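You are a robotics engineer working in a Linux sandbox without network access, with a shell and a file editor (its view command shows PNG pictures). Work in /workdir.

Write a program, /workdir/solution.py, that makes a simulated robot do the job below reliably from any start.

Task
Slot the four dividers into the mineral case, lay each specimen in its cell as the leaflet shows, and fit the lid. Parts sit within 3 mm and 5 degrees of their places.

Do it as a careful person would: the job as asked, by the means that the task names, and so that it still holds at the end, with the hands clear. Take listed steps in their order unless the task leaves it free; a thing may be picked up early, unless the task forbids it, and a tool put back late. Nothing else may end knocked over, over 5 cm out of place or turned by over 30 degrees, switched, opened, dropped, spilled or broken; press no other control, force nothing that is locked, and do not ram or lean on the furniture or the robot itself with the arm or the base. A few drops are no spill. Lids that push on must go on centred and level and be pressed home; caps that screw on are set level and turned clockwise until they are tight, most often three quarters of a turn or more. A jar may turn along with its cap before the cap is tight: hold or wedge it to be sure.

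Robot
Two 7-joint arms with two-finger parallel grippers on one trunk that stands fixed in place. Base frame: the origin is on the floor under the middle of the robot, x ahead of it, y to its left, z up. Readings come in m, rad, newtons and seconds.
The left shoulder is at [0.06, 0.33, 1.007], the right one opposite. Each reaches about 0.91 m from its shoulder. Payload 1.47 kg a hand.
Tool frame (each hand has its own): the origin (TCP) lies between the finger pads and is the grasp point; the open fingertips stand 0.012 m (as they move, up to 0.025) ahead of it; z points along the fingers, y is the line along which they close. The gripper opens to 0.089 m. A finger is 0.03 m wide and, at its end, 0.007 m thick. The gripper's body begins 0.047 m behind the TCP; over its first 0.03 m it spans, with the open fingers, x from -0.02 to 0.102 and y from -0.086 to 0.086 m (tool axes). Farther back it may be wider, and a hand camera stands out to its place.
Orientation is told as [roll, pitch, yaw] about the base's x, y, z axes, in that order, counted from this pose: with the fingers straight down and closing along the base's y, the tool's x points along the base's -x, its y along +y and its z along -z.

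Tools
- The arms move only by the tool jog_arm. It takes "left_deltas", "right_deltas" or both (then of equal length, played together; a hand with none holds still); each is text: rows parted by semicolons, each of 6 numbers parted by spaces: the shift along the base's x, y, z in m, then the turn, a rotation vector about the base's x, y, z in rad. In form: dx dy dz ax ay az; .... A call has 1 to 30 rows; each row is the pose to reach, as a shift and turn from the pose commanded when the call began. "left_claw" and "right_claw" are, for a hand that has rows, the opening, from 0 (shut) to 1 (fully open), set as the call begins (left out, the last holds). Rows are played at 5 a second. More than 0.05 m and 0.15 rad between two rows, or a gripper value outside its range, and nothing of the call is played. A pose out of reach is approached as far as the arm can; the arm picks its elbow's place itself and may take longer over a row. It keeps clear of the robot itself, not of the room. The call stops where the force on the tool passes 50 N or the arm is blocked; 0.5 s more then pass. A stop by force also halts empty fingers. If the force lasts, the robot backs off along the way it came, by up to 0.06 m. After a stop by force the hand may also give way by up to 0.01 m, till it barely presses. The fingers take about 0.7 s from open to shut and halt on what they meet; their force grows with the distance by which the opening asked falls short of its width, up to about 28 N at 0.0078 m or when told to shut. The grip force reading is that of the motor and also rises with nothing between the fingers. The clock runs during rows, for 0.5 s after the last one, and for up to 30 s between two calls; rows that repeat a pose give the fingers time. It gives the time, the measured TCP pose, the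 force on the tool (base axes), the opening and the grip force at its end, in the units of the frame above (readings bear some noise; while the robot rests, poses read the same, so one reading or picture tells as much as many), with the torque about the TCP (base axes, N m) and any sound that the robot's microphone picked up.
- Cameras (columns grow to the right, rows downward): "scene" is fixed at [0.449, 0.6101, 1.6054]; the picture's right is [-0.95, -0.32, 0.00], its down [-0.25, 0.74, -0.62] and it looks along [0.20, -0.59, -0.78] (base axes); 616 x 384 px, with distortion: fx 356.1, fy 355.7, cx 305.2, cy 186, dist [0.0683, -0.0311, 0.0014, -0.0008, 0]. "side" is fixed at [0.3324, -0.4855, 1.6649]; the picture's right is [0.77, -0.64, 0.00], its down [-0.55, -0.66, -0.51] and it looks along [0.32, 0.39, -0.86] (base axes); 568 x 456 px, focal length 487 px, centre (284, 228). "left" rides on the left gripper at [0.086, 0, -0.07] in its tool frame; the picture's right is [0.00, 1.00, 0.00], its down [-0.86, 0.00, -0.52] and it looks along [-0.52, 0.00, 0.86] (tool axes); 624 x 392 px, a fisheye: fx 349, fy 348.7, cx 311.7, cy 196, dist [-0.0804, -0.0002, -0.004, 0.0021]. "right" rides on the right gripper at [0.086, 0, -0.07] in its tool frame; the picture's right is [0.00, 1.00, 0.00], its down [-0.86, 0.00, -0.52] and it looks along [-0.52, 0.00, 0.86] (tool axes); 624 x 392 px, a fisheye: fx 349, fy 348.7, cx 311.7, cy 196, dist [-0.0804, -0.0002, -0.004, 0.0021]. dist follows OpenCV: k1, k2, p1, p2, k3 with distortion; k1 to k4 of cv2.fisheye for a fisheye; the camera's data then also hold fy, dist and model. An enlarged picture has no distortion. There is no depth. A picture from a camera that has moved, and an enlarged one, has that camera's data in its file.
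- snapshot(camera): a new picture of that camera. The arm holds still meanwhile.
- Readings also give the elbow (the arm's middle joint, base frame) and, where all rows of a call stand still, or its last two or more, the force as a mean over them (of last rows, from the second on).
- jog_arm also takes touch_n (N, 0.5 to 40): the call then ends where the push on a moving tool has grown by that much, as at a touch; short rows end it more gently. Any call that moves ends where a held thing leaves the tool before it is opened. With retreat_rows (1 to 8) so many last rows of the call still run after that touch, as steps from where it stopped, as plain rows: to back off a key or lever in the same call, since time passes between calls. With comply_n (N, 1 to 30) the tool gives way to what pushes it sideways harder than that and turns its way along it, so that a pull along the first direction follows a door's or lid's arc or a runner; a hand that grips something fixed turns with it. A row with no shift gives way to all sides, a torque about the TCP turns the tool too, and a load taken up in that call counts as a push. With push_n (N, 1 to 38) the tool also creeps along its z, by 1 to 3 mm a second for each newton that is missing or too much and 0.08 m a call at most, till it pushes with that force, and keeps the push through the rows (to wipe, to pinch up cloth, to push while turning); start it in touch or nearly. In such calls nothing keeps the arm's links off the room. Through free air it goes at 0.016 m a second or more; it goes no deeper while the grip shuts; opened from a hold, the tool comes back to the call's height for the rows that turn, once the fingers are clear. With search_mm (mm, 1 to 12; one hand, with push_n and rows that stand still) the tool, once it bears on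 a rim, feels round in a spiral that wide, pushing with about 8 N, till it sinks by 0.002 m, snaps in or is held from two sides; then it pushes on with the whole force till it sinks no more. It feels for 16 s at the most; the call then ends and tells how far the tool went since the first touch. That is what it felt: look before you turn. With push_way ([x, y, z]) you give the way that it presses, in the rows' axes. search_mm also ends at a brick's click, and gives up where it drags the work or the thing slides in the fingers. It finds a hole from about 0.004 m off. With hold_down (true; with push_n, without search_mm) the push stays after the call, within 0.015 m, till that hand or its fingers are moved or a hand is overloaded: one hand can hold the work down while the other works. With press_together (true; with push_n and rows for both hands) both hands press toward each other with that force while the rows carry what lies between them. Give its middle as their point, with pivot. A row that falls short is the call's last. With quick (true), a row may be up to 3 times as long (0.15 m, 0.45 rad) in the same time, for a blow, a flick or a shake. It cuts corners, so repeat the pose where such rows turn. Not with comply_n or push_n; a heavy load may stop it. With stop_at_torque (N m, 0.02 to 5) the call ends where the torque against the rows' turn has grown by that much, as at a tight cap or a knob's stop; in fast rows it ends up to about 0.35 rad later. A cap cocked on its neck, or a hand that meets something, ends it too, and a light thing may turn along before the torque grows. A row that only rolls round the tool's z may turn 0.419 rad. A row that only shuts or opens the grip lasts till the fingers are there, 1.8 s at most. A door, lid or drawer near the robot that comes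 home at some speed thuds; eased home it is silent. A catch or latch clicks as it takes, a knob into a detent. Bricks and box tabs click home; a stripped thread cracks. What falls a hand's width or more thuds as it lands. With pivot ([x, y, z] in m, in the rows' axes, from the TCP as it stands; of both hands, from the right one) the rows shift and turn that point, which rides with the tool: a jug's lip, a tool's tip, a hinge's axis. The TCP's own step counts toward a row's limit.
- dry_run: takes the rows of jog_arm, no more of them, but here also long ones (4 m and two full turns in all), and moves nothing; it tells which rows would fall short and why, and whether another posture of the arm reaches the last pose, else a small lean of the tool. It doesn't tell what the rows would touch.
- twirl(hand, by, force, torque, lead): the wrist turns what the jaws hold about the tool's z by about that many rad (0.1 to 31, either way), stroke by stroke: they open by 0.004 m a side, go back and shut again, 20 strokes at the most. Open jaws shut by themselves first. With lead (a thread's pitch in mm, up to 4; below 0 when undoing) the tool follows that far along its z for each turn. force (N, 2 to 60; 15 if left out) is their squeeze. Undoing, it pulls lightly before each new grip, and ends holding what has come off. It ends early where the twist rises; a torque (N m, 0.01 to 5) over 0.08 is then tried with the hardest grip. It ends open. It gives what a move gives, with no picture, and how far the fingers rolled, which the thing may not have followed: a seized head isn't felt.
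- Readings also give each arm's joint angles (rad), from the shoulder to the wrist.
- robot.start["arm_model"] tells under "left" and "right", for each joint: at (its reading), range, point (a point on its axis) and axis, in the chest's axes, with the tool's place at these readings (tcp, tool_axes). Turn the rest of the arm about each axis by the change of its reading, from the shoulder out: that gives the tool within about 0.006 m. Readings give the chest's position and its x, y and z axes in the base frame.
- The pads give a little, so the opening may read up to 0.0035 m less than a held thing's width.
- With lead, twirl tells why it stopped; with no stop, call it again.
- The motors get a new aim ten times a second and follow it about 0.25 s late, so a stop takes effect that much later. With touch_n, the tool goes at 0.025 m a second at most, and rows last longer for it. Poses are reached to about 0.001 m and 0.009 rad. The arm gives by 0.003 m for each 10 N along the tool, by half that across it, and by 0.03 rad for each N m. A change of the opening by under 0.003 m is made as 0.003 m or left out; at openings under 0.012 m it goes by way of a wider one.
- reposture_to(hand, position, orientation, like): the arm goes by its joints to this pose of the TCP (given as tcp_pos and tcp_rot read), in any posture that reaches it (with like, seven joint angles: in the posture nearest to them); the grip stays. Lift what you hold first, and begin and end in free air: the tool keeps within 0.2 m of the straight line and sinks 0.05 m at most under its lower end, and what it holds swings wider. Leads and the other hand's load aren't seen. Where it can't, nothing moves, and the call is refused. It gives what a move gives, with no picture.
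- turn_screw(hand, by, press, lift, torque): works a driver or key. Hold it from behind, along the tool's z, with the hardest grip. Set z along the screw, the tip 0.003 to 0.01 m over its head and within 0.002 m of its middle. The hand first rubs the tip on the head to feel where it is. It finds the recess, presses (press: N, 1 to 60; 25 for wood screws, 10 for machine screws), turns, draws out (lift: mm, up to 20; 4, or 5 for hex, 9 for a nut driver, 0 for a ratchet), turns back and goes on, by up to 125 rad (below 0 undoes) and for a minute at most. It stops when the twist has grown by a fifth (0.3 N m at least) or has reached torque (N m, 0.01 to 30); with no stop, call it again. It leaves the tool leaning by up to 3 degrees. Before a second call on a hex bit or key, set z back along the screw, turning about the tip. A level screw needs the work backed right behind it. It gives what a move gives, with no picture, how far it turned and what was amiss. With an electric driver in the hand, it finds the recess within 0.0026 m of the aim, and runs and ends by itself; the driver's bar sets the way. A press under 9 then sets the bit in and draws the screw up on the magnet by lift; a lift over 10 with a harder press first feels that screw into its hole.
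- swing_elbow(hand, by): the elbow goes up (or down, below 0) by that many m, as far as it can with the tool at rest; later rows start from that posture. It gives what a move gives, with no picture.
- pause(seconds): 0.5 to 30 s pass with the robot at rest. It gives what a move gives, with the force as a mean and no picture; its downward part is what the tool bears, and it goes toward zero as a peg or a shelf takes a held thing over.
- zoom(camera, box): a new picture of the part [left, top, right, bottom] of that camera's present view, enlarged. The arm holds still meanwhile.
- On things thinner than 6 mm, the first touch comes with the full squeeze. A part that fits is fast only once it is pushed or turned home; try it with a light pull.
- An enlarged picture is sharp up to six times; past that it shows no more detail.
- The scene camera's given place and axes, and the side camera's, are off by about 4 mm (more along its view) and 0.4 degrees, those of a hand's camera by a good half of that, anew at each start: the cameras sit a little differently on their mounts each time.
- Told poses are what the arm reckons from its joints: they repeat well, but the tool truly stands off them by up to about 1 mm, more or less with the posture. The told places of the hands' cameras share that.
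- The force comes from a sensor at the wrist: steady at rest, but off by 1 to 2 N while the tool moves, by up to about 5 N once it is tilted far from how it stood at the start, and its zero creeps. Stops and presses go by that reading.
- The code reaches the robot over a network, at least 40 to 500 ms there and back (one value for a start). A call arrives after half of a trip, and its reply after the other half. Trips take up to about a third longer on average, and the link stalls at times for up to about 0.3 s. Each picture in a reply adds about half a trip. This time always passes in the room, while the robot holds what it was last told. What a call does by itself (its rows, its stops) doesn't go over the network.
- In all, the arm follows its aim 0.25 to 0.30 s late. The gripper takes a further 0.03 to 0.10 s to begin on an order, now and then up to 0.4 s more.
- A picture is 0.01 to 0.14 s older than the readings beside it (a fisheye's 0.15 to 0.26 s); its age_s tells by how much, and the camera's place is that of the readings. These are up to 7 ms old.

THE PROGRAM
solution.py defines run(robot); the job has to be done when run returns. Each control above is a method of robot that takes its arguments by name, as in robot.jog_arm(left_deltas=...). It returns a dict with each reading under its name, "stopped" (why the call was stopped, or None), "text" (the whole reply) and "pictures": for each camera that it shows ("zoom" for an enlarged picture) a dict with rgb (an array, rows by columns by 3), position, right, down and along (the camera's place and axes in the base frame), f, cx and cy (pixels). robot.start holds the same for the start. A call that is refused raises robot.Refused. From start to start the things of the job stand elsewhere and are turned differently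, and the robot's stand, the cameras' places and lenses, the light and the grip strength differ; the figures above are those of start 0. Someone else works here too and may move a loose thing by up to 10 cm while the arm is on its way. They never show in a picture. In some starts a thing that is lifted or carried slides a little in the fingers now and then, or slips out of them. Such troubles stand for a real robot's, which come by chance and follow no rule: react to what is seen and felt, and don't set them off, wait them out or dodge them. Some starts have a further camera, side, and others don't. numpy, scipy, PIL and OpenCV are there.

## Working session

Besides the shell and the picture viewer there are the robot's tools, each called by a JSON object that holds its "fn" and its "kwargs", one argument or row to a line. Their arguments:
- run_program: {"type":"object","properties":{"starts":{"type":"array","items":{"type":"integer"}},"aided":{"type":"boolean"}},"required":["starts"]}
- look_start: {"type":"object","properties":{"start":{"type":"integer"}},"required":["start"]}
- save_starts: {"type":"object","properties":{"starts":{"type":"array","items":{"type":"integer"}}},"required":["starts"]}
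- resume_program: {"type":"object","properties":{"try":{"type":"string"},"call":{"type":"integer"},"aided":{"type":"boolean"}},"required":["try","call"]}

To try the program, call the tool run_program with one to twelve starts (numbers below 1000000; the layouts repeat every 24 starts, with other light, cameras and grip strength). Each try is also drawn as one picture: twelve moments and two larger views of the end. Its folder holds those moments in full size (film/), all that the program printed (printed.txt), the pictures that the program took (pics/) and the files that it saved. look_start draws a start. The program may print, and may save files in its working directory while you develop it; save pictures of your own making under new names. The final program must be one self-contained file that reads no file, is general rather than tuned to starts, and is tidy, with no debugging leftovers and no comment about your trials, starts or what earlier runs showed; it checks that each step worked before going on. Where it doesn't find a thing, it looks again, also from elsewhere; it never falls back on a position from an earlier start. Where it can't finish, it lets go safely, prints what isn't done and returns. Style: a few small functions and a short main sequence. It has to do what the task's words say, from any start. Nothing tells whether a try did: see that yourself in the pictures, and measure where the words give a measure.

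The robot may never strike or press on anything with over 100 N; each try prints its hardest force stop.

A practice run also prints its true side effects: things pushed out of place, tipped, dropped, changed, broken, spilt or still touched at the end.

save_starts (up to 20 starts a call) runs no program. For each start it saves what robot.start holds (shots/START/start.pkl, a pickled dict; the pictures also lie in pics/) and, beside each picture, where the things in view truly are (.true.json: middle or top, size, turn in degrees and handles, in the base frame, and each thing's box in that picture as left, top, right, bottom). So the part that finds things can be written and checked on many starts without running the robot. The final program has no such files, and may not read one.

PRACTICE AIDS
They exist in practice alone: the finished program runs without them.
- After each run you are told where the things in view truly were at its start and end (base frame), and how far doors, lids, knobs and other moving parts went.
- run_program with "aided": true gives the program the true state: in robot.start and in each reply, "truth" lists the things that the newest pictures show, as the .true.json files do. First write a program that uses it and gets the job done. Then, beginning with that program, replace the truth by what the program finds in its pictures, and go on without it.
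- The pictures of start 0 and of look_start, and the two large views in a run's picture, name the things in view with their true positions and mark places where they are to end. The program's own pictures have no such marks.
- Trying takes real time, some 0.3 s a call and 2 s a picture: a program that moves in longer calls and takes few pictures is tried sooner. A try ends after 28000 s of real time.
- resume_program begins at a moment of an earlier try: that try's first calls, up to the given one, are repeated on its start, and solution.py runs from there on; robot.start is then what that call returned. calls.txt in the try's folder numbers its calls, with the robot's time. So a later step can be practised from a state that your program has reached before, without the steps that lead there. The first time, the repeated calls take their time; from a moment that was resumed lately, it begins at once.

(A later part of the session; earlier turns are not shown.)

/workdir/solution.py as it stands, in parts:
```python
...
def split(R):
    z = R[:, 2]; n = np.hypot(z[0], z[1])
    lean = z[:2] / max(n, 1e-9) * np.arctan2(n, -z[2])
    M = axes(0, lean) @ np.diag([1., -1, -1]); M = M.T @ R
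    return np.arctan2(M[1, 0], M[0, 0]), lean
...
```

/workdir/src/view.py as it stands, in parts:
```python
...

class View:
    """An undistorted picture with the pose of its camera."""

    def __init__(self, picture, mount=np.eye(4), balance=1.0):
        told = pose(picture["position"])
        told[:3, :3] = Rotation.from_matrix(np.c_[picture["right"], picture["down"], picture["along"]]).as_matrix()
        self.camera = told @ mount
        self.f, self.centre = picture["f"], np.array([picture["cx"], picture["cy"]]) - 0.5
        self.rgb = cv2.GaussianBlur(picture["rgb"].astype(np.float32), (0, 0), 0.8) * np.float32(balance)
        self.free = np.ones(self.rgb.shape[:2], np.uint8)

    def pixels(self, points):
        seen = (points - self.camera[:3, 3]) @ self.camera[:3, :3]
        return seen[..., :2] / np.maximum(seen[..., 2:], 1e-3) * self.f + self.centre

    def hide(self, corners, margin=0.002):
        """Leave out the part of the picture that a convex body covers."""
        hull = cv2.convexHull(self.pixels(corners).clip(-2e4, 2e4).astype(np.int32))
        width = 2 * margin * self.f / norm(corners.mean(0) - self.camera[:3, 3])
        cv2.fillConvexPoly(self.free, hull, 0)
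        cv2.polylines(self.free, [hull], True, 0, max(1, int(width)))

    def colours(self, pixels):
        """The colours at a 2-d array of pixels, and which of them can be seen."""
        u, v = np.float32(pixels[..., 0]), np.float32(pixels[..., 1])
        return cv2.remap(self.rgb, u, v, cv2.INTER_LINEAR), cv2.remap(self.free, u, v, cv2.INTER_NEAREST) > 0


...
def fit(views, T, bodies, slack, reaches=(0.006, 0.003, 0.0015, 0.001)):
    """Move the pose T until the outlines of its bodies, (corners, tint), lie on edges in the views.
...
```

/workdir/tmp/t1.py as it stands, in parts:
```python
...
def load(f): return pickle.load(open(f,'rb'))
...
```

View /workdir/tmp/v2.png

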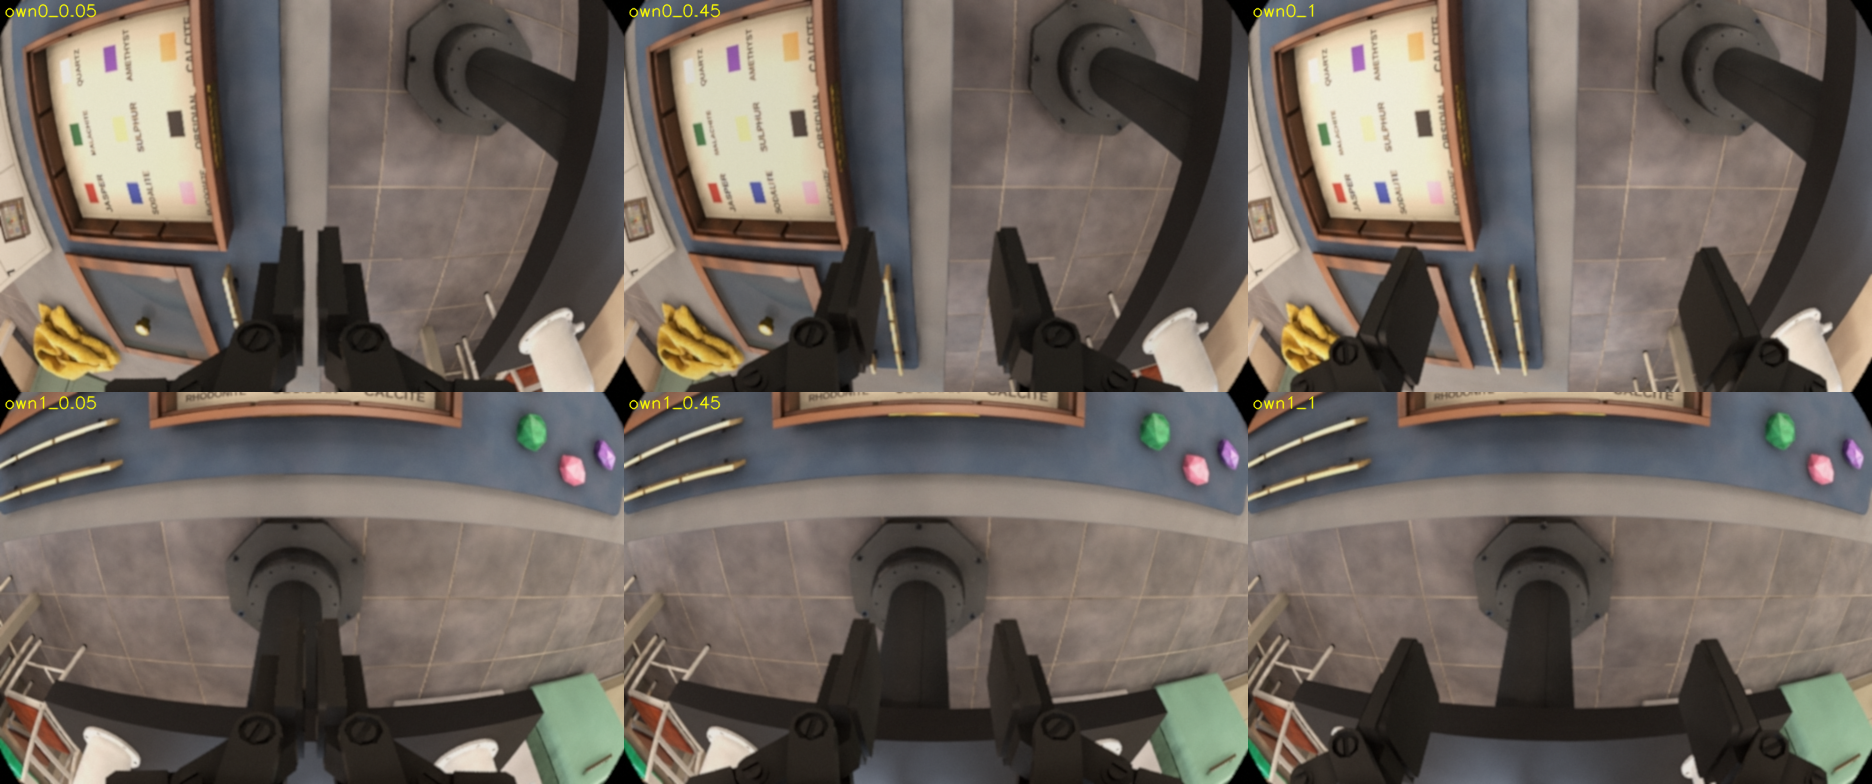

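```bash
cd /workdir; ls runs/008_start1/pics | head -5; cat runs/008_start1/pics/$(ls runs/008_start1/pics | grep json | sed -n 8p); echo; head -12 runs/008_start1/calls.txt; python3 - <<'E'
import pickle,numpy as np
s=pickle.load(open('shots/0/start.pkl','rb'))
print([k for k in s]); print(s['text'][:1500])
for j in s['arm_model']['right']['joints'] if 'joints' in s['arm_model']['right'] else [s['arm_model']['right']]: print(j)
p=s['pictures']['right']; print({k:v for k,v in p.items() if k!='rgb'})
from scipy.spatial.transform import Rotation as Rot
R=Rot.from_euler('xyz',s['right_tcp_rot']).as_matrix()@np.diag([-1.,1,-1])
print(R.T@np.c_[p['right'],p['down'],p['along']], R.T@(np.array(p['position'])-s['right_tcp_pos']))
for i in range(24):
    s=pickle.load(open(f'shots/{i}/start.pkl','rb')); p=s['pictures']['right'];q=s['pictures']['left'];c=s['pictures']['scene']
    R=Rot.from_euler('xyz',s['right_tcp_rot']).as_matrix()@np.diag([-1.,1,-1])
    print(i,p['rgb'].shape,p['f'],p['cx'],p['cy'],p.get('dist'),(R.T@(np.array(p['position'])-s['right_tcp_pos'])).round(4),(R.T@np.array(p['along'])).round(3),q['f'],c['position'],s['right_tcp_pos'],s['left_tcp_pos'])
E
```

```text
000_left.json
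000_left.png
000_right.json
000_right.png
000_scene.json
{"position": [0.6953, -0.0458, 0.956], "right": [0.0033, -1.0, -0.0019], "down": [-0.9815, -0.0036, 0.1915], "along": [-0.1915, 0.0012, -0.9815], "f": 794.0, "cx": 310.9, "cy": 294.6, "age_s": 0.194}
1 6.7 s jog_arm
2 8.3 s jog_arm
3 10.8 s jog_arm
4 16.2 s jog_arm
5 19.1 s jog_arm
6 20.1 s jog_arm
7 20.2 s zoom
8 21.4 s jog_arm
9 21.5 s zoom
10 22.7 s jog_arm
11 22.9 s zoom
12 24.0 s jog_arm
['stopped', 'text', 'time_s', 'left_tcp_pos', 'left_tcp_rot', 'left_ft_force', 'left_ft_torque', 'left_width', 'left_grasp_force', 'left_joint angles', 'left_elbow', 'right_tcp_pos', 'right_tcp_rot', 'right_ft_force', 'right_ft_torque', 'right_width', 'right_grasp_force', 'right_joint angles', 'right_elbow', 'chest position', 'chest axes', 'pictures', 'arm_model']
time_s: 0.0
left_tcp_pos: [0.437, 0.1551, 1.013]
left_tcp_rot: [0.002, 0.0, 0.002]
left_ft_force: [0.0, 0.0, 0.0]
left_ft_torque: [0.0, 0.0, 0.0]
left_width: 0.0889
left_grasp_force: 0.0
left_joint angles: [0.691, -0.213, -0.234, 2.128, -0.054, 1.222, -2.662]
left_elbow: [0.0592, 0.3471, 1.3039]
right_tcp_pos: [0.3869, -0.2538, 1.0809]
right_tcp_rot: [0.002, 0.0, 0.0]
right_ft_force: [0.0, 0.0, 0.0]
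right_ft_torque: [0.0, 0.0, 0.0]
right_width: 0.0889
right_grasp_force: 0.1
right_joint angles: [1.306, -0.738, -0.723, 2.143, -0.461, 1.593, -2.426]
right_elbow: [0.0491, -0.5009, 1.2499]
chest position: [-0.0001, 0.0001, 1.007]
chest axes: [[1.0, 0.0004, 0.0], [-0.0004, 1.0, 0.0], [0.0, 0.0, 1.0]]
{'at': [1.30481, -0.73897, -0.72274, 2.14361, -0.46112, 1.59383, -2.42601], 'range': [[-3.05433, 3.05433], [-2.02458, 2.05949], [-3.05433, 3.05433], [-0.05236, 3.15905], [-3.05433, 3.05433], [-1.65806, 3.10669], [-3.05433, 3.05433]], 'point': [[0.06, -0.33, 0.0], [0.06, -0.33, 0.0], [0.0081, -0.5204, 0.2166], [0.0493, -0.5015, 0.2431], [0.3292, -0.3041, 0.3207], [0.3292, -0.3041, 0.3207], [0.3866, -0.2541, 0.2237]], 'axis': [[0.0, 0.0, 1.0], [-0.9648, 0.2629, 0.0], [-0.1771, -0.6499, 0.7392], [-0.5951, 0.6688, 0.4455], [0.7547, 0.6556, 0.024], [-0.6558, 0.7549, 0.0007], [0.0002, 0.0011, -1.0]], 'slides': [False, False, False, False, False, False, False], 'tcp': [0.3866, -0.254, 0.0739], 'tool_axes': [[-1.0, 0.0003, -0.0002], [0.0003, 1.0, 0.0011], [0.0002, 0.0011, -1.0]]}
{'position': array([ 0.3009, -0.2541,  1.1515]), 'right': array([ 1.8e-03,  1.0e+00, -2.0e-04]), 'down': array([ 0.8555, -0.0015,  0.5178]), 'along': array([ 0.5178, -0.0011, -0.8555]), 'f': 349.0, 'cx': 311.7, 'cy': 196.0, 'fy': 348.7, 'dist': array([-0.0804, -0.0002, -0.004 ,  0.0021]), 'model': 'fisheye', 'age_s': 0.228}
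[[-1.80000000e-03 -8.55500000e-01 -5.17800000e-01]
 [ 9.99997600e-01 -4.64397690e-04 -2.81099666e-03]
 [ 2.19999827e-03 -5.17801964e-01  8.55496089e-01]] [ 0.086      -0.0001588  -0.07060046]
0 (392, 624, 3) 349.0 311.7 196.0 [-0.0804 -0.0002 -0.004   0.0021] [ 0.086  -0.0002 -0.0706] [-0.518 -0.003  0.855] 349.0 [0.449  0.6101 1.6054] [0.3869, -0.2538, 1.0809] [0.437, 0.1551, 1.013]
1 (392, 624, 3) 349.0 311.7 196.0 [-0.0804 -0.0002 -0.004   0.0021] [ 0.0856  0.     -0.0707] [-0.519  0.001  0.855] 349.0 [ 0.2124 -0.8812  1.573 ] [0.2931, -0.6558, 1.0404] [0.4434, 0.1319, 1.0612]
2 (392, 624, 3) 349.0 311.7 196.0 [-0.0804 -0.0002 -0.004   0.0021] [ 0.0858  0.     -0.0707] [-0.517  0.     0.856] 349.0 [0.2413 0.7334 1.5212] [0.4498, -0.2281, 1.0069] [0.3774, 0.1038, 1.0873]
3 (392, 624, 3) 349.0 311.7 196.0 [-0.0804 -0.0002 -0.004   0.0021] [ 0.0843 -0.0002 -0.0686] [-0.517 -0.     0.856] 349.0 [ 0.339  -0.7337  1.5364] [0.3789, -0.2657, 1.1008] [0.461, 0.0417, 0.9996]
4 (392, 624, 3) 349.0 311.7 196.0 [-0.0804 -0.0002 -0.004   0.0021] [ 0.0859 -0.0002 -0.0708] [-0.516 -0.     0.856] 349.0 [ 0.1991 -0.7658  2.1009] [0.3447, -0.6118, 1.03] [0.3668, 0.1382, 1.0763]
5 (392, 624, 3) 349.0 311.7 196.0 [-0.0804 -0.0002 -0.004   0.0021] [ 0.0855 -0.0001 -0.0706] [-0.516  0.001  0.856] 349.0 [0.3307 0.7552 1.3492] [0.404, -0.2256, 1.0683] [0.4464, 0.1231, 0.9949]
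6 (392, 624, 3) 349.0 311.7 196.0 [-0.0804 -0.0002 -0.004   0.0021] [ 0.0857 -0.0001 -0.0706] [-0.516  0.001  0.856] 349.0 [ 0.2244 -0.6635  1.7253] [0.3403, -0.616, 1.057] [0.4372, 0.1518, 1.0678]
7 (392, 624, 3) 349.0 311.7 196.0 [-0.0804 -0.0002 -0.004   0.0021] [ 0.0852  0.     -0.0708] [-0.517  0.     0.856] 349.0 [ 0.3364 -0.9149  1.6064] [0.2923, -0.6562, 1.0508] [0.5855, 0.0857, 1.0476]
8 (392, 624, 3) 349.0 311.7 196.0 [-0.0804 -0.0002 -0.004   0.0021] [ 0.0858 -0.0001 -0.0704] [-0.518 -0.001  0.855] 349.0 [0.3677 0.736  1.5075] [0.4959, -0.3467, 1.0288] [0.438, 0.149, 1.0001]
9 (392, 624, 3) 349.0 311.7 196.0 [-0.0804 -0.0002 -0.004   0.0021] [ 0.0859 -0.0002 -0.0707] [-0.517  0.001  0.856] 349.0 [ 1.2392 -0.0335  1.5783] [0.4131, -0.208, 1.081] [0.4857, 0.2229, 1.0038]
10 (392, 624, 3) 349.0 311.7 196.0 [-0.0804 -0.0002 -0.004   0.0021] [ 0.0856  0.0003 -0.0709] [-0.516 -0.001  0.856] 349.0 [ 0.195 -0.645  1.751] [0.3191, -0.6353, 1.0434] [0.4346, 0.1605, 0.9983]
11 (392, 624, 3) 349.0 311.7 196.0 [-0.0804 -0.0002 -0.004   0.0021] [ 0.0858  0.0004 -0.0707] [-0.516 -0.001  0.856] 349.0 [ 0.1951 -0.5748  1.7682] [0.3481, -0.6084, 1.0897] [0.4299, 0.1703, 1.0012]
12 (392, 624, 3) 349.0 311.7 196.0 [-0.0804 -0.0002 -0.004   0.0021] [ 0.0857 -0.0002 -0.0706] [-0.519  0.     0.855] 349.0 [ 0.4471 -0.6202  1.6698] [0.4382, -0.3039, 1.0333] [0.5651, 0.0849, 1.0443]
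13 (392, 624, 3) 349.0 311.7 196.0 [-0.0804 -0.0002 -0.004   0.0021] [ 0.0859  0.0002 -0.0707] [-0.517  0.002  0.856] 349.0 [ 0.4752 -0.7483  1.392 ] [0.408, -0.2181, 1.0876] [0.4333, 0.1623, 0.9981]
14 (392, 624, 3) 349.0 311.7 196.0 [-0.0804 -0.0002 -0.004   0.0021] [ 0.0855 -0.0001 -0.0701] [-0.52   0.001  0.854] 349.0 [ 0.427  -0.5825  1.6923] [0.4663, -0.3975, 1.0398] [0.3883, 0.0515, 1.1003]
15 (392, 624, 3) 349.0 311.7 196.0 [-0.0804 -0.0002 -0.004   0.0021] [ 0.0857 -0.0002 -0.071 ] [-0.517 -0.     0.856] 349.0 [0.4205 0.5623 1.4296] [0.4336, -0.3606, 1.0764] [0.4625, 0.0169, 1.0792]
16 (392, 624, 3) 349.0 311.7 196.0 [-0.0804 -0.0002 -0.004   0.0021] [ 0.0858 -0.0001 -0.071 ] [-0.517 -0.     0.856] 349.0 [ 0.384  -0.8257  1.5051] [0.4313, -0.3968, 1.027] [0.5272, 0.0857, 0.9997]
17 (392, 624, 3) 349.0 311.7 196.0 [-0.0804 -0.0002 -0.004   0.0021] [ 0.0858 -0.0002 -0.0706] [-0.517  0.002  0.856] 349.0 [ 0.4022 -0.9676  1.46  ] [0.3399, -0.6163, 1.0114] [0.4333, 0.1629, 1.0038]
18 (392, 624, 3) 349.0 311.7 196.0 [-0.0804 -0.0002 -0.004   0.0021] [ 0.0857 -0.     -0.0705] [-0.519 -0.     0.855] 349.0 [0.2549 0.6534 1.4182] [0.4184, -0.1965, 1.0477] [0.3706, 0.1271, 1.1007]
19 (392, 624, 3) 349.0 311.7 196.0 [-0.0804 -0.0002 -0.004   0.0021] [ 0.0857 -0.0002 -0.0705] [-0.519  0.     0.855] 349.0 [0.4703 0.7366 1.3725] [0.3955, -0.2405, 1.101] [0.4302, 0.1714, 1.0495]
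20 (392, 624, 3) 349.0 311.7 196.0 [-0.0804 -0.0002 -0.004   0.0021] [ 0.0857 -0.0003 -0.0707] [-0.516  0.     0.856] 349.0 [ 0.0372 -0.763   2.0475] [0.3389, -0.6171, 1.0906] [0.4359, 0.1558, 1.0627]
21 (392, 624, 3) 349.0 311.7 196.0 [-0.0804 -0.0002 -0.004   0.0021] [ 0.0854  0.0002 -0.0705] [-0.518  0.     0.856] 349.0 [0.4352 0.7644 1.5649] [0.4073, -0.2191, 1.1018] [0.4208, 0.1937, 1.0102]
22 (392, 624, 3) 349.0 311.7 196.0 [-0.0804 -0.0002 -0.004   0.0021] [ 0.0853 -0.0001 -0.0707] [-0.517 -0.001  0.856] 349.0 [0.1254 1.1401 1.6497] [0.3377, -0.6184, 1.0538] [0.4225, 0.1901, 1.0779]
23 (392, 624, 3) 349.0 311.7 196.0 [-0.0804 -0.0002 -0.004   0.0021] [ 0.0855  0.0002 -0.0708] [-0.516  0.002  0.856] 349.0 [ 0.4283 -0.6868  1.5658] [0.4022, -0.2294, 1.0581] [0.3843, 0.0749, 1.094]
```

```bash
cd /workdir; python3 - <<'E'
import pickle,numpy as np,glob
o=[]
for f in sorted(glob.glob('runs/00[68]_start1/*.pkl')):
    p=pickle.load(open(f,'rb'))
    o.append(np.r_[p['R'].T@(np.array(p['position'])-p['tcp']),p['R'].T@np.array(p['along'])])
o=np.array(o); print(o.mean(0).round(5),o.std(0).round(5))
E
ls src tmp
```

```text
[ 8.5610e-02  0.0000e+00 -7.0520e-02 -5.1601e-01 -6.4000e-04  8.5658e-01] [0.00025 0.00023 0.00039 0.00099 0.00121 0.0006 ]
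src:
geom.py
head.py
view.py

tmp:
ba.py
base.py
cal1.npy
geo.py
grid.py
m1.png
m2.png
mont.py
ov.py
servo.py
summ.py
summ.txt
t1.py
v1.png
v2.png
v3.png
```

```bash
cd /workdir; cat > src/head.py <<'E'
from itertools import product

import cv2
import numpy as np
from numpy.linalg import inv, norm
from scipy.ndimage import uniform_filter1d
from scipy.optimize import least_squares
from scipy.spatial import ConvexHull
from scipy.spatial.transform import Rotation
E
cat > src/geom.py <<'E'


# ---------------------------------------------------------------- geometry

def pose(at=(0, 0, 0), turn=(0, 0, 0)):
    """The 4x4 pose with this position and rotation vector."""
    T = np.eye(4)
    T[:3, :3], T[:3, 3] = cv2.Rodrigues(np.array(turn, float))[0], at
    return T


def turn_of(T):
    return Rotation.from_matrix(T[..., :3, :3]).as_rotvec()


def yaw_of(T):
    return np.arctan2(T[..., 1, 0] - T[..., 0, 1], T[..., 0, 0] + T[..., 1, 1])


def put(T, points):
    return np.asarray(points, float) @ T[:3, :3].T + T[:3, 3]


def nudge(T, shift=(0, 0, 0), turn=(0, 0, 0)):
    """T shifted, and turned about its own origin, along the base's axes."""
    return pose(T[:3, 3] + shift, turn) @ pose(-T[:3, 3]) @ T


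def apart(A, B):
    """The distance and the angle between two poses."""
    return norm(A[:3, 3] - B[:3, 3]), norm(turn_of(inv(A) @ B))


def wrap(angle):
    return (angle + np.pi) % (2 * np.pi) - np.pi


def box(size, middle=(0, 0, 0)):
    return np.array(list(product((-.5, .5), repeat=3))) * size + middle


def tool_pose(at, heading, lean=(0, 0)):
    """A hand pointing down: its camera's side faces the heading, its fingers lean along x and y."""
    return pose(at, (lean[1], -lean[0], 0)) @ pose(turn=(0, 0, heading)) @ DOWN


def attitude(T):
    """The heading and the lean of a tool pose."""
    x, y, z = np.moveaxis(T[..., :3, 2], -1, 0)
    ratio = 1 / np.sinc(np.arctan2(np.hypot(x, y), -z) / np.pi)
    return np.stack([yaw_of(T @ DOWN), x * ratio, y * ratio], -1)
E
cat > src/consts.py <<'E'

DOWN = np.diag([1.0, -1, -1, 1])
UP = np.array([0, 0, 1.0])
OPEN = 0.089
E
cat > src/arm.py <<'E'


# ---------------------------------------------------------------- arms

def fingers(width):
    """The convex pieces of both fingers at this opening, in the tool's frame."""
    tip = 0.025 - 2.5 * (width - 0.018) ** 2
    return [box(size, (0, side * (width / 2 + out), tip - back)) for side in (-1, 1) for size, out, back in (
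        ((0.030, 0.007, 0.037), 0.0035, 0.0185), ((0.015, 0.0055, 0.030), 0.00975, 0.022),
        ((0.024, 0.022, 0.040), 0.010, 0.055))]


class Arm:
    """One arm with its gripper and its camera."""

    def __init__(self, robot, side):
        self.robot, self.side, self.sign = robot, side, 1 if side == "left" else -1
        self.shoulder = np.array([0.06, 0.33 * self.sign, 0]) + robot.start["chest position"]
        self.read(robot.start)
        self.lens = robot.start["pictures"][side]
        self.camera = inv(self.pose) @ camera_pose(self.lens)
        self.mount = np.eye(4)

    def read(self, reply):
        self.pose = pose(reply[self.side + "_tcp_pos"])
        self.pose[:3, :3] = Rotation.from_euler("xyz", reply[self.side + "_tcp_rot"]).as_matrix() * [-1, 1, -1]
        self.width, self.roll = reply[self.side + "_width"], reply[self.side + "_joint angles"][6]
        return reply

    def bearing(self, point):
        return np.arctan2(point[..., 1] - self.shoulder[1], point[..., 0] - self.shoulder[0])

    def room(self, T):
        """How far tool poses stay within the arm's reach and the wrist's travel; below 0 is beyond."""
        along = T[..., :3, 2]
        span = T[..., :3, 3] - 0.2468 * along - self.shoulder
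        axial = (span * along).sum(-1)
        out = span - axial[..., None] * along
        stretch = np.hypot(axial, norm(out, axis=-1) - 0.076)
        roll = np.arctan2((out * T[..., :3, 1]).sum(-1), (out * T[..., :3, 0]).sum(-1))
        bend = 2 * stretch - 0.245 - np.arcsin(axial / norm(span, axis=-1))
        return np.min([0.644 - stretch, (2.75 - abs(roll)) / 10, (bend - 0.2) / 10], axis=0)

    def jog(self, poses, width=None, **how):
        """Play tool poses as rows; tells why the arm stopped, or None."""
        if width is not None:
            how[self.side + "_claw"] = float(np.clip(width / OPEN, 0, 1))
        for first in range(0, len(poses), 30):
            rows = [np.r_[T[:3, 3] - self.pose[:3, 3], turn_of(T @ inv(self.pose))] for T in poses[first:first + 30]]
            how[self.side + "_deltas"] = ";".join(" ".join(f"{value:.5f}" for value in row) for row in rows)
            stopped = self.read(self.robot.jog_arm(**how))["stopped"]
            if stopped or apart(self.pose, poses[first:first + 30][-1])[0] > 0.004:
                return stopped or "fell short"
        return None

    def move(self, *goals, pace=1.0, **how):
        """Go through tool poses in straight lines, turning the way that the wrist can."""
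        rows, last = [], np.r_[self.pose[:3, 3], attitude(self.pose)]
        middle = self.bearing(last) + self.sign * self.roll
        last[3] = middle + wrap(last[3] - middle)
        for goal in goals:
            new = np.r_[goal[:3, 3], attitude(goal)]
            new[3] = self.bearing(new) + wrap(new[3] - self.bearing(new))
            step = new - last
            count = int(max(norm(step[:3]) / 0.028, (abs(step[3]) + norm(step[4:])) / 0.088) / pace) + 1
            rows += [last + step * (1 - np.cos(np.pi * (i + 1) / count)) / 2 for i in range(count)]
            last = new
        return self.jog([tool_pose(row[:3], row[3], row[4:]) for row in rows + [last]], **how)

    def look(self, point, span):
        """An enlarged view of what lies within this span about a point, without the fingers."""
        seen = put(inv(self.pose @ self.camera), point)
        size = np.array(self.lens["rgb"].shape[1::-1])
        middle = seen[:2] / norm(seen) * 1.03 * self.lens["f"] + size / 2
        half = np.clip(np.arctan(span / 2 / norm(seen)) * self.lens["f"], 52, 190)
        middle = np.clip(middle, half, size - half)
        reply = self.read(self.robot.zoom(camera=self.side, box=[int(v) for v in np.r_[middle - half, middle + half]]))
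        view = View(reply["pictures"]["zoom"], self.mount)
        for piece in fingers(self.width):
            view.hide(put(self.pose, piece))
        return view

    def facing(self, point, distance, roll=0.0, lean=(0.3, 0)):
        """The tool pose whose camera looks at a point; roll and lean count from the arm's bearing."""
        T = pose(turn=self.bearing(point) * UP) @ tool_pose((0, 0, 0), roll, lean)
        return nudge(T, point - put(T @ self.camera, distance * UP))

    def park(self):
        self.move(nudge(self.pose, max(0, 1.0 - self.pose[2, 3]) * UP),
                  tool_pose((0.3, 0.62 * self.sign, 1.06), 0.9 * self.sign), width=OPEN)
E
python3 - <<'E'
s=open('/workdir/src/view.py').read()
s=s.replace('''class View:
    """An undistorted picture with the pose of its camera."""

    def __init__(self, picture, mount=np.eye(4), balance=1.0):
        told = pose(picture["position"])
        told[:3, :3] = Rotation.from_matrix(np.c_[picture["right"], picture["down"], picture["along"]]).as_matrix()
        self.camera = told @ mount
''','''def camera_pose(picture):
    axes = Rotation.from_matrix(np.c_[picture["right"], picture["down"], picture["along"]])
    return pose(picture["position"], axes.as_rotvec())


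class View:
    """An undistorted picture with the pose of its camera."""

    def __init__(self, picture, mount):
        self.camera = camera_pose(picture) @ mount
''').replace(" * np.float32(balance)","")
open('/workdir/src/view.py','w').write("\n"+s if not s.startswith("\n\n") else s)
E
cat > tmp/dev.py <<'E'

# ---- development scaffolding
import pickle, time as _time
np.set_printoptions(suppress=True, linewidth=200)
TAG = ['v']; _count = [0]; LAST = {}
_read = Arm.read
def _r(self, reply):
    LAST['reply'] = reply; self.reply = reply
    if 'truth' in reply:
        t = reply['truth']
        LAST['truth'] = t
    return _read(self, reply)
Arm.read = _r
_look = Arm.look
def _l(self, point, span):
    v = _look(self, point, span)
    p = dict(self.reply['pictures']['zoom']); rgb = p.pop('rgb')
    p.update(png=cv2.imencode('.png', rgb[:, :, ::-1])[1], tool=self.pose, width=self.width, mount=self.mount, side=self.side, tag=TAG[0], point=np.array(point), truth=self.reply.get('truth'))
    _count[0] += 1; v.name = '%03d_%s' % (_count[0], TAG[0])
    pickle.dump(p, open(v.name + '.pkl', 'wb'))
    return v
Arm.look = _l
_jog = Arm.jog
def _j(self, poses, width=None, **how):
    out = _jog(self, poses, width, **how); r = self.reply; T = poses[-1]
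    extra = [l[:160] for l in r["text"].split("\n") if not l.startswith(("left_", "right_", "chest", "time_s", "truth")) and "allow a turn" not in l]
    print('   t%.0f' % r['time_s'], self.side[0], len(poses), T[:3, 3].round(4), attitude(T).round(2), 'err', ((self.pose - T)[:3, 3] * 1e3).round(1), (turn_of(self.pose @ inv(T)) * 1e3).round(0), 'F', r[self.side + '_ft_force'], 'w', self.width, r[self.side + '_grasp_force'], 'q567', r[self.side + '_joint angles'][4:], {k: v for k, v in how.items()} or '', out or '', extra or '')
    return out
Arm.jog = _j
E
cat > tmp/collect.py <<'E'
COL=np.array([[178,62,52],[62,110,66],[240,238,230],[68,78,160],[232,222,90],[135,80,160],[245,155,170],[55,50,48],[245,150,60]],float)
CREAM=np.array([230,212,178.])
def tint(a,b):
    d=np.log(np.add(a,12))-np.log(np.add(b,12)); return d/(d@d)*1.5
CELLS=[(a*.06,b*.068) for a in(1,0,-1) for b in (1,0,-1)]
CASE=[(box((.198,.222,.039),(0,0,.0195)),np.array([2,0,-2.]))]+[(box((.0141,.0238,0),(*c,.009)),tint(k,CREAM)) for i,(c,k) in enumerate(zip(CELLS,COL)) if i!=2]

def calibrate(arm, case):
    seen = []
    for roll, lean in ((0, (.3, 0)), (1.2, (.1, .3)), (-1.2, (.1, -.3)), (-2.5, (.05, 0)), (0, (0, 0))):
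        T = arm.facing(case[:3, 3], 0.25, roll * arm.sign, (lean[0], lean[1] * arm.sign))
        for k in range(20):
            if arm.room(T) > 0.005: break
            lean = (lean[0] + .03, lean[1]); T = arm.facing(case[:3, 3], 0.25, roll * arm.sign, (lean[0], lean[1] * arm.sign))
        arm.move(T)
        view = arm.look(case[:3, 3], 0.32)
        T, support = fit([view], case, CASE, [.01, .01, .01, .03, .03, .03], (.01, .006, .003, .0015, .001))
        print('case', T[:3, 3].round(4), turn_of(T).round(4), round(support, 2), (inv(arm.pose) @ view.camera)[:3, 3].round(4))
        seen.append((view.camera, inv(view.camera) @ T))
    corners = box((.15, .15, 0))
    def misses(x):
        return np.r_[np.ravel([put(camera @ pose(x[:3], x[3:6]) @ T, corners) - put(case @ pose(x[6:9], x[9:]), corners) for camera, T in seen]), x[:3] * .3, x[3:6] * .1]
    x = least_squares(misses, np.zeros(12)).x
    arm.mount = pose(x[:3], x[3:6])
    print('mount', (x * 1e3).round(2), 'rms', misses(x).std() * 1e3)
    return case @ pose(x[6:9], x[9:])

def run(robot):
    truth = robot.start['truth']
    things = {t['name'] + str(i) * ('divider' in t['name']): t for i, t in enumerate(truth if isinstance(truth, list) else truth['things'])}
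    pickle.dump(things, open('truth.pkl', 'wb'))
    left, right = Arm(robot, 'left'), Arm(robot, 'right')
    case = pose(np.array(things['mineral case']['centre']) * [1, 1, 0] + [0, 0, .748])
    rng = np.random.default_rng(int(abs(right.pose[0, 3]) * 1e4))
    right.park()
    for arm in left, right:
        TAG[0] = 'scan'
        for y in (0.45, 0.15):
            X = np.array([0.68, y * arm.sign, 0.75])
            arm.move(arm.facing(X, 0.34, -arm.bearing(X), (.33, 0))); arm.look(X, 0.6)
        TAG[0] = 'case'
        c = calibrate(arm, case)
        pickle.dump((c, arm.mount), open(arm.side + '_cal.pkl', 'wb'))
        if arm is left:
            TAG[0] = 'lid'; X = np.array(things['glazed case lid']['centre'])
            for roll, lean, d in ((0, (.45, 0), .3), (0.4, (.4, 0), .2)):
                arm.move(arm.facing(X, d, roll, lean)); arm.look(X, 0.36)
            arm.park()
    for name, t in things.items():
        if 'specimen' not in name: continue
        X = np.array(t['centre']); TAG[0] = name.split()[0]
        s = rng.choice([-1, 1])
        for roll, lean in ((rng.uniform(-.5, .5), (.3, 0)), (s * rng.uniform(.9, 1.5), (0, -s * .55)), (s * rng.uniform(1.8, 2.3), (.1, -s * .3)), (-s * rng.uniform(1.2, 1.9), (0, s * .45))):
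            for k in range(30):
                T = right.facing(X, 0.17, roll, lean)
                if right.room(T) > 0.005: break
                lean = (lean[0] + (.03 if X[0] > .6 else -.03), lean[1])
            else:
                print('unreachable', name); continue
            right.move(nudge(right.pose, .02 * UP), nudge(T, .02 * UP), T)
            right.look(X, 0.065)
    right.park()
E
cat > build.sh <<'E'
#!/bin/bash
cd /workdir; cat "$@" > solution.py; python3 -c "import ast;ast.parse(open('solution.py').read())"
E
chmod +x build.sh; ./build.sh src/{head,consts,geom,view,arm}.py tmp/dev.py tmp/collect.py
```

```text
(no output)
```

{"fn": "run_program", "kwargs": {
  "starts": [0],
  "aided": true
}}

```text
start 0: the program crashed; ended at 20 s after 5 calls; force stops 0; side effects: none; picture: runs/009_start0/film.png
truly, at the start (base frame, m): mineral case middle [0.674, 0.005, 0.767], turned -90.0 degrees; long divider middle [0.55, 0.27, 0.76], turned -90.0 degrees; short divider middle [0.77, -0.26, 0.76], turned -90.0 degrees; long divider middle [0.59, 0.27, 0.76], turned -90.0 degrees; short divider middle [0.81, -0.26, 0.76], turned -90.0 degrees; jasper specimen middle [0.562, -0.232, 0.759], turned 66.0 degrees; malachite specimen middle [0.667, -0.403, 0.751], turned -151.0 degrees; quartz specimen middle [0.708, -0.272, 0.759], turned 8.0 degrees; sodalite specimen middle [0.785, -0.384, 0.759], turned -11.0 degrees; sulphur specimen middle [0.632, -0.185, 0.759], turned -113.0 degrees; amethyst specimen middle [0.712, -0.344, 0.759], turned 40.0 degrees; rhodonite specimen middle [0.593, -0.393, 0.756], turned 76.0 degrees; obsidian specimen middle [0.699, -0.211, 0.759], turned -88.0 degrees; calcite specimen middle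 [0.632, -0.26, 0.759], turned -107.0 degrees; glazed case lid middle [0.748, 0.315, 0.764], turned 174.0 degrees; blue craft board middle [0.685, 0.005, 0.748], turned -90.0 degrees
truly, at the end (base frame, m): mineral case middle [0.674, 0.005, 0.767], turned -90.0 degrees; long divider middle [0.55, 0.27, 0.76], turned -90.0 degrees; short divider middle [0.77, -0.26, 0.76], turned -90.0 degrees; long divider middle [0.59, 0.27, 0.76], turned -90.0 degrees; short divider middle [0.81, -0.26, 0.76], turned -90.0 degrees; jasper specimen middle [0.562, -0.232, 0.759], turned 66.0 degrees; malachite specimen middle [0.667, -0.403, 0.751], turned -151.0 degrees; quartz specimen middle [0.708, -0.272, 0.759], turned 8.0 degrees; sodalite specimen middle [0.785, -0.384, 0.759], turned -11.0 degrees; sulphur specimen middle [0.632, -0.185, 0.759], turned -113.0 degrees; amethyst specimen middle [0.712, -0.344, 0.759], turned 40.0 degrees; rhodonite specimen middle [0.593, -0.393, 0.756], turned 76.0 degrees; obsidian specimen middle [0.699, -0.211, 0.759], turned -88.0 degrees; calcite specimen middle [0.632, -0.26, 0.759], turned -107.0 degrees; glazed case lid middle [0.748, 0.315, 0.764], turned 174.0 degrees; yellow t-shirt middle [0.973, 0.409, 0.773], its own corners (two of the hem, then the upper outer ends) [[0.958, 0.366, 0.741], [0.953, 0.42, 0.741], [0.954, 0.508, 0.741], [1.025, 0.364, 0.741]], the middle of its top edge [0.975, 0.439, 0.797], 19% lying open
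   t11 r 48 [ 0.3  -0.62  1.06] [-0.9  0.   0. ] err [-0.1  0.7  0.1] [4. 6. 1.] F [-0.1, 0.4, 0.5] w 0.0889 0.0 q567 [-0.286, 1.422, 0.291]   
   t20 l 41 [0.6953 0.4346 0.9881] [0.   0.32 0.06] err [-0.5  0.2  0.5] [ 3.  5. -6.] F [0.1, 0.0, 0.1] w 0.0889 0.2 q567 [0.25, 0.846, -0.321]   
Traceback (most recent call last):
  File "solution.py", line 321, in run
    arm.move(arm.facing(X, 0.34, -arm.bearing(X), (.33, 0))); arm.look(X, 0.6)
                                                              ~~~~~~~~^^^^^^^^
  File "solution.py", line 268, in _l
    v = _look(self, point, span)
  File "solution.py", line 239, in look
    reply = self.read(self.robot.zoom(camera=self.side, box=[int(v) for v in np.r_[middle - half, middle + half]]))
  File "solution.py", line 264, in _r
    return _read(self, reply)
  File "solution.py", line 187, in read
    self.pose = pose(reply[self.side + "_tcp_pos"])
                     ~~~~~^^^^^^^^^^^^^^^^^^^^^^^^
KeyError: 'left_tcp_pos'
```

```bash
cd /workdir; python3 - <<'E'
import pickle,numpy as np
for i in range(0,24):
    s=pickle.load(open(f'shots/{i}/start.pkl','rb'))
    o=[]
    for side in('left','right'):
        p=s['pictures'][side]; m=s['arm_model'][side]
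        C=np.array(s['chest axes']).T
        R=C@np.array(m['tool_axes']).T; t=C@m['tcp']+s['chest position']
        o+=[(R.T@(p['position']-t)).round(4),(R.T@p['along']).round(4),((t-s[side+'_tcp_pos'])*1e3).round(1)]
    if i<8: print(i,*o)
E
python3 - <<'E'
s=open('/workdir/src/arm.py').read()
s=s.replace('''        self.lens = robot.start["pictures"][side]
        self.camera = inv(self.pose) @ camera_pose(self.lens)
        self.mount = np.eye(4)
''','''        self.lens, self.mount = robot.start["pictures"][side], np.eye(4)
''').replace("self.camera","CAMERA")
s=s.replace('''        reply = self.read(self.robot.zoom(camera=self.side, box=[int(v) for v in np.r_[middle - half, middle + half]]))
        view = View(reply["pictures"]["zoom"], self.mount)
''','''        picture = self.zoom([int(v) for v in np.r_[middle - half, middle + half]])
        self.pose, view = camera_pose(picture) @ inv(CAMERA), View(picture, self.mount)
''')
s=s.replace('''    def look(self''','''    def zoom(self, frame):
        return self.robot.zoom(camera=self.side, box=frame)["pictures"]["zoom"]

    def look(self''')
s=s.replace('''def fingers(width)''','''CAMERA = pose((0.0857, 0, -0.0706), (0, -0.5442, 0)) @ pose(turn=(0, 0, np.pi / 2))


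def fingers(width)''')
open('/workdir/src/arm.py','w').write(s)
s=open('/workdir/tmp/dev.py').read()
s=s.replace('''_look = Arm.look''','''def _z(self, frame):
    self.zreply = self.robot.zoom(camera=self.side, box=frame)
    if 'truth' in self.zreply: LAST['truth'] = self.zreply['truth']
    return self.zreply['pictures']['zoom']
Arm.zoom = _z
_look = Arm.look''').replace("dict(self.reply['pictures']","dict(self.zreply['pictures']").replace("truth=self.reply.get","truth=self.zreply.get").replace("    v = _look(self, point, span)","    before = self.pose; v = _look(self, point, span); print('   look', _count[0] + 1, TAG[0], 'pose change', ((self.pose - before)[:3, 3] * 1e3).round(1), (turn_of(self.pose @ inv(before)) * 1e3).round(1))")
open('/workdir/tmp/dev.py','w').write(s)
E
./build.sh src/{head,consts,geom,view,arm}.py tmp/dev.py tmp/collect.py; python3 -c "
exec(open('solution.py').read()); print(CAMERA.round(4))"
```

```text
0 [ 0.0857 -0.0002 -0.0694] [-0.5179 -0.002   0.8555] [-0.1  0.3  0. ] [ 0.0857 -0.0003 -0.0706] [-0.5176 -0.0021  0.8556] [-0.3  0.1  0. ]
1 [ 0.0859  0.0001 -0.0693] [-0.5187  0.0017  0.8549] [0.4 0.1 0.3] [ 0.0858 -0.0001 -0.0706] [-0.5184  0.0018  0.8552] [0.3 0.  0.2]
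2 [ 0.0853  0.0002 -0.0695] [-5.168e-01 -1.000e-04  8.562e-01] [-0.  -0.1 -0.1] [ 0.0857  0.0002 -0.0707] [-5.166e-01 -5.000e-04  8.563e-01] [-0.  -0.1  0.1]
3 [ 0.0859  0.0001 -0.0697] [-5.171e-01 -2.000e-04  8.559e-01] [ 0.1 -0.1 -0. ] [ 0.0847 -0.0001 -0.0685] [-5.171e-01 -2.000e-04  8.559e-01] [ 0.4 -0.1  0.1]
4 [ 0.0857 -0.0003 -0.0695] [-5.166e-01  5.000e-04  8.563e-01] [-0.2 -0.1 -0.2] [ 0.0857 -0.0002 -0.0708] [-5.162e-01 -1.000e-04  8.564e-01] [-0.2  0.  -0. ]
5 [ 0.0852 -0.0003 -0.0694] [-5.168e-01  8.000e-04  8.562e-01] [-0.2 -0.  -0.1] [ 0.0853 -0.0001 -0.0705] [-0.5167  0.0012  0.8562] [-0.2  0.1  0.1]
6 [ 0.0858  0.0002 -0.0694] [-5.17e-01 -3.00e-04  8.56e-01] [ 0.  -0.   0.1] [ 0.0857  0.0001 -0.0707] [-0.5168  0.      0.8561] [-0.1 -0.1 -0.2]
7 [ 0.0854 -0.0005 -0.0695] [-5.171e-01 -2.000e-04  8.559e-01] [ 0.2  0.3 -0. ] [ 0.0854 -0.0001 -0.0709] [-5.168e-01 -1.000e-04  8.561e-01] [ 0.2  0.2 -0.1]
[[ 0.     -0.8555 -0.5177  0.0857]
 [ 1.      0.      0.      0.    ]
 [ 0.     -0.5177  0.8555 -0.0706]
 [ 0.      0.      0.      1.    ]]
```

{"fn": "run_program", "kwargs": {
  "starts": [0],
  "aided": true
}}

```text
start 0: the program ran to its end; ended at 351 s after 125 calls; force stops 0; side effects: none; picture: runs/010_start0/film.png
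truly, at the start (base frame, m): mineral case middle [0.674, 0.005, 0.767], turned -90.0 degrees; long divider middle [0.55, 0.27, 0.76], turned -90.0 degrees; short divider middle [0.77, -0.26, 0.76], turned -90.0 degrees; long divider middle [0.59, 0.27, 0.76], turned -90.0 degrees; short divider middle [0.81, -0.26, 0.76], turned -90.0 degrees; jasper specimen middle [0.562, -0.232, 0.759], turned 66.0 degrees; malachite specimen middle [0.667, -0.403, 0.751], turned -151.0 degrees; quartz specimen middle [0.708, -0.272, 0.759], turned 8.0 degrees; sodalite specimen middle [0.785, -0.384, 0.759], turned -11.0 degrees; sulphur specimen middle [0.632, -0.185, 0.759], turned -113.0 degrees; amethyst specimen middle [0.712, -0.344, 0.759], turned 40.0 degrees; rhodonite specimen middle [0.593, -0.393, 0.756], turned 76.0 degrees; obsidian specimen middle [0.699, -0.211, 0.759], turned -88.0 degrees; calcite specimen middle [0.632, -0.26, 0.759], turned -107.0 degrees; glazed case lid middle [0.748, 0.315, 0.764], turned 174.0 degrees; blue craft board middle [0.685, 0.005, 0.748], turned -90.0 degrees
truly, at the end (base frame, m): mineral case middle [0.674, 0.005, 0.767], turned -90.0 degrees; long divider middle [0.55, 0.27, 0.76], turned -90.0 degrees; short divider middle [0.77, -0.26, 0.76], turned -90.0 degrees; long divider middle [0.59, 0.27, 0.76], turned -90.0 degrees; short divider middle [0.81, -0.26, 0.76], turned -90.0 degrees; jasper specimen middle [0.562, -0.232, 0.759], turned 66.0 degrees; malachite specimen middle [0.667, -0.403, 0.751], turned -151.0 degrees; quartz specimen middle [0.708, -0.272, 0.759], turned 8.0 degrees; sodalite specimen middle [0.785, -0.384, 0.759], turned -11.0 degrees; sulphur specimen middle [0.632, -0.185, 0.759],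 turned -113.0 degrees; amethyst specimen middle [0.712, -0.344, 0.759], turned 40.0 degrees; rhodonite specimen middle [0.593, -0.393, 0.756], turned 76.0 degrees; obsidian specimen middle [0.699, -0.211, 0.759], turned -88.0 degrees; calcite specimen middle [0.632, -0.26, 0.759], turned -107.0 degrees; glazed case lid middle [0.748, 0.315, 0.764], turned 174.0 degrees
 -0. ] [ 2. -6.  2.] F [0.0, 0.8, 0.1] w 0.0889 0.1 q567 [0.953, 1.264, 0.471]   
   look 42 rhodonite pose change [ 0.3  0.2 -0. ] [-1.3 -1.1 -1.9]
   t280 r 13 [ 0.5821 -0.416   0.8264] [-2.02  0.13  0.29] err [-0.9 -0.1  0.7] [3. 3. 7.] F [0.2, 1.3, 0.1] w 0.0889 0.1 q567 [0.862, 0.941, 1.161]   
   look 43 rhodonite pose change [ 0.3 -0.1 -0.3] [-2.  -0.8 -2.6]
   t292 r 50 [ 0.5973 -0.3586  0.8224] [ 1.35 -0.05 -0.45] err [-0.   0.  -0.2] [-2. -1. -7.] F [-0.1, 0.3, 0.4] w 0.0889 0.0 q567 [-0.236, 0.906, -1.094]   
   look 44 rhodonite pose change [-0.3 -0.3  0.2] [ 0.4 -2.1 -1.4]
   t297 r 20 [ 0.6792 -0.214   0.8312] [0.48 0.29 0.05] err [ 0.8 -0.   0.4] [-1.  0.  3.] F [0.1, 0.8, 0.4] w 0.0889 0.1 q567 [0.37, 0.506, -0.543]   
   look 45 obsidian pose change [-0.  -0.1 -0.1] [-1.3 -2.1 -2.4]
   t303 r 28 [ 0.7073 -0.2511  0.8217] [-1.04 -0.1   0.54] err [-0.2  0.4 -0.6] [ 3. -3.  3.] F [0.2, 1.5, -0.1] w 0.0889 0.1 q567 [0.822, 1.358, 0.656]   
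   look 46 obsidian pose change [ 0.3 -0.1 -0.1] [-1.8 -1.1 -2.5]
   t307 r 17 [ 0.695  -0.2361  0.8294] [-1.94  0.04  0.31] err [-0.8 -0.2  0.2] [ 1.  4. -0.] F [0.3, 1.1, 0.4] w 0.0889 0.1 q567 [0.813, 1.091, 1.555]   
   look 47 obsidian pose change [0.1 0.  0.1] [-1.  -1.2 -1.1]
   t319 r 51 [ 0.6934 -0.1769  0.8254] [ 1.44  0.08 -0.44] err [-0.5 -0.1 -0.9] [-4. -0. -0.] F [0.5, -0.1, 0.6] w 0.0889 0.0 q567 [-0.244, 1.148, -0.969]   
   look 48 obsidian pose change [-0.1 -0.4  0.2] [-0.9  0.1 -2.3]
   t324 r 21 [ 0.612  -0.2617  0.8311] [0.46 0.3  0.04] err [0.3 0.6 1. ] [-2. -2.  0.] F [0.6, 1.2, 0.4] w 0.0889 0.0 q567 [0.248, 0.367, -0.518]   
   look 49 calcite pose change [ 0.1 -0.3 -0.2] [-2.2 -1.8 -1.2]
   t329 r 21 [ 0.6277 -0.2192  0.8217] [ 1.38  0.07 -0.55] err [-0.2 -0.3 -0.2] [ 4.  6. -1.] F [0.5, 0.1, 0.2] w 0.0889 0.0 q567 [-0.339, 1.04, -0.824]   
   look 50 calcite pose change [-0.2 -0.3  0. ] [-1.5 -0.1 -1.8]
   t333 r 18 [ 0.6204 -0.2375  0.8295] [ 2.4   0.14 -0.29] err [ 0.5  0.6 -0.3] [-0. -4. -1.] F [0.0, 0.7, 0.3] w 0.0889 0.0 q567 [-0.351, 0.777, -1.89]   
   look 51 calcite pose change [-0.4 -0.4  0.2] [-0.4  0.8 -1.8]
   t345 r 53 [ 0.6368 -0.2942  0.8254] [-1.18 -0.05  0.45] err [-0.3  0.4 -0.1] [ 7.  2. -2.] F [-0.2, 1.2, 0.5] w 0.0889 0.0 q567 [0.775, 1.169, 0.654]   
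   look 52 calcite pose change [ 0.1  0.1 -0.3] [-3.  -0.9 -2.3]
   t351 r 25 [ 0.3  -0.62  1.06] [-0.9  0.   0. ] err [ 0.  -0.2  0.3] [-1. -3. -1.] F [0.2, 0.4, 0.2] w 0.0889 0.1 q567 [-0.335, 1.428, 0.339]
```

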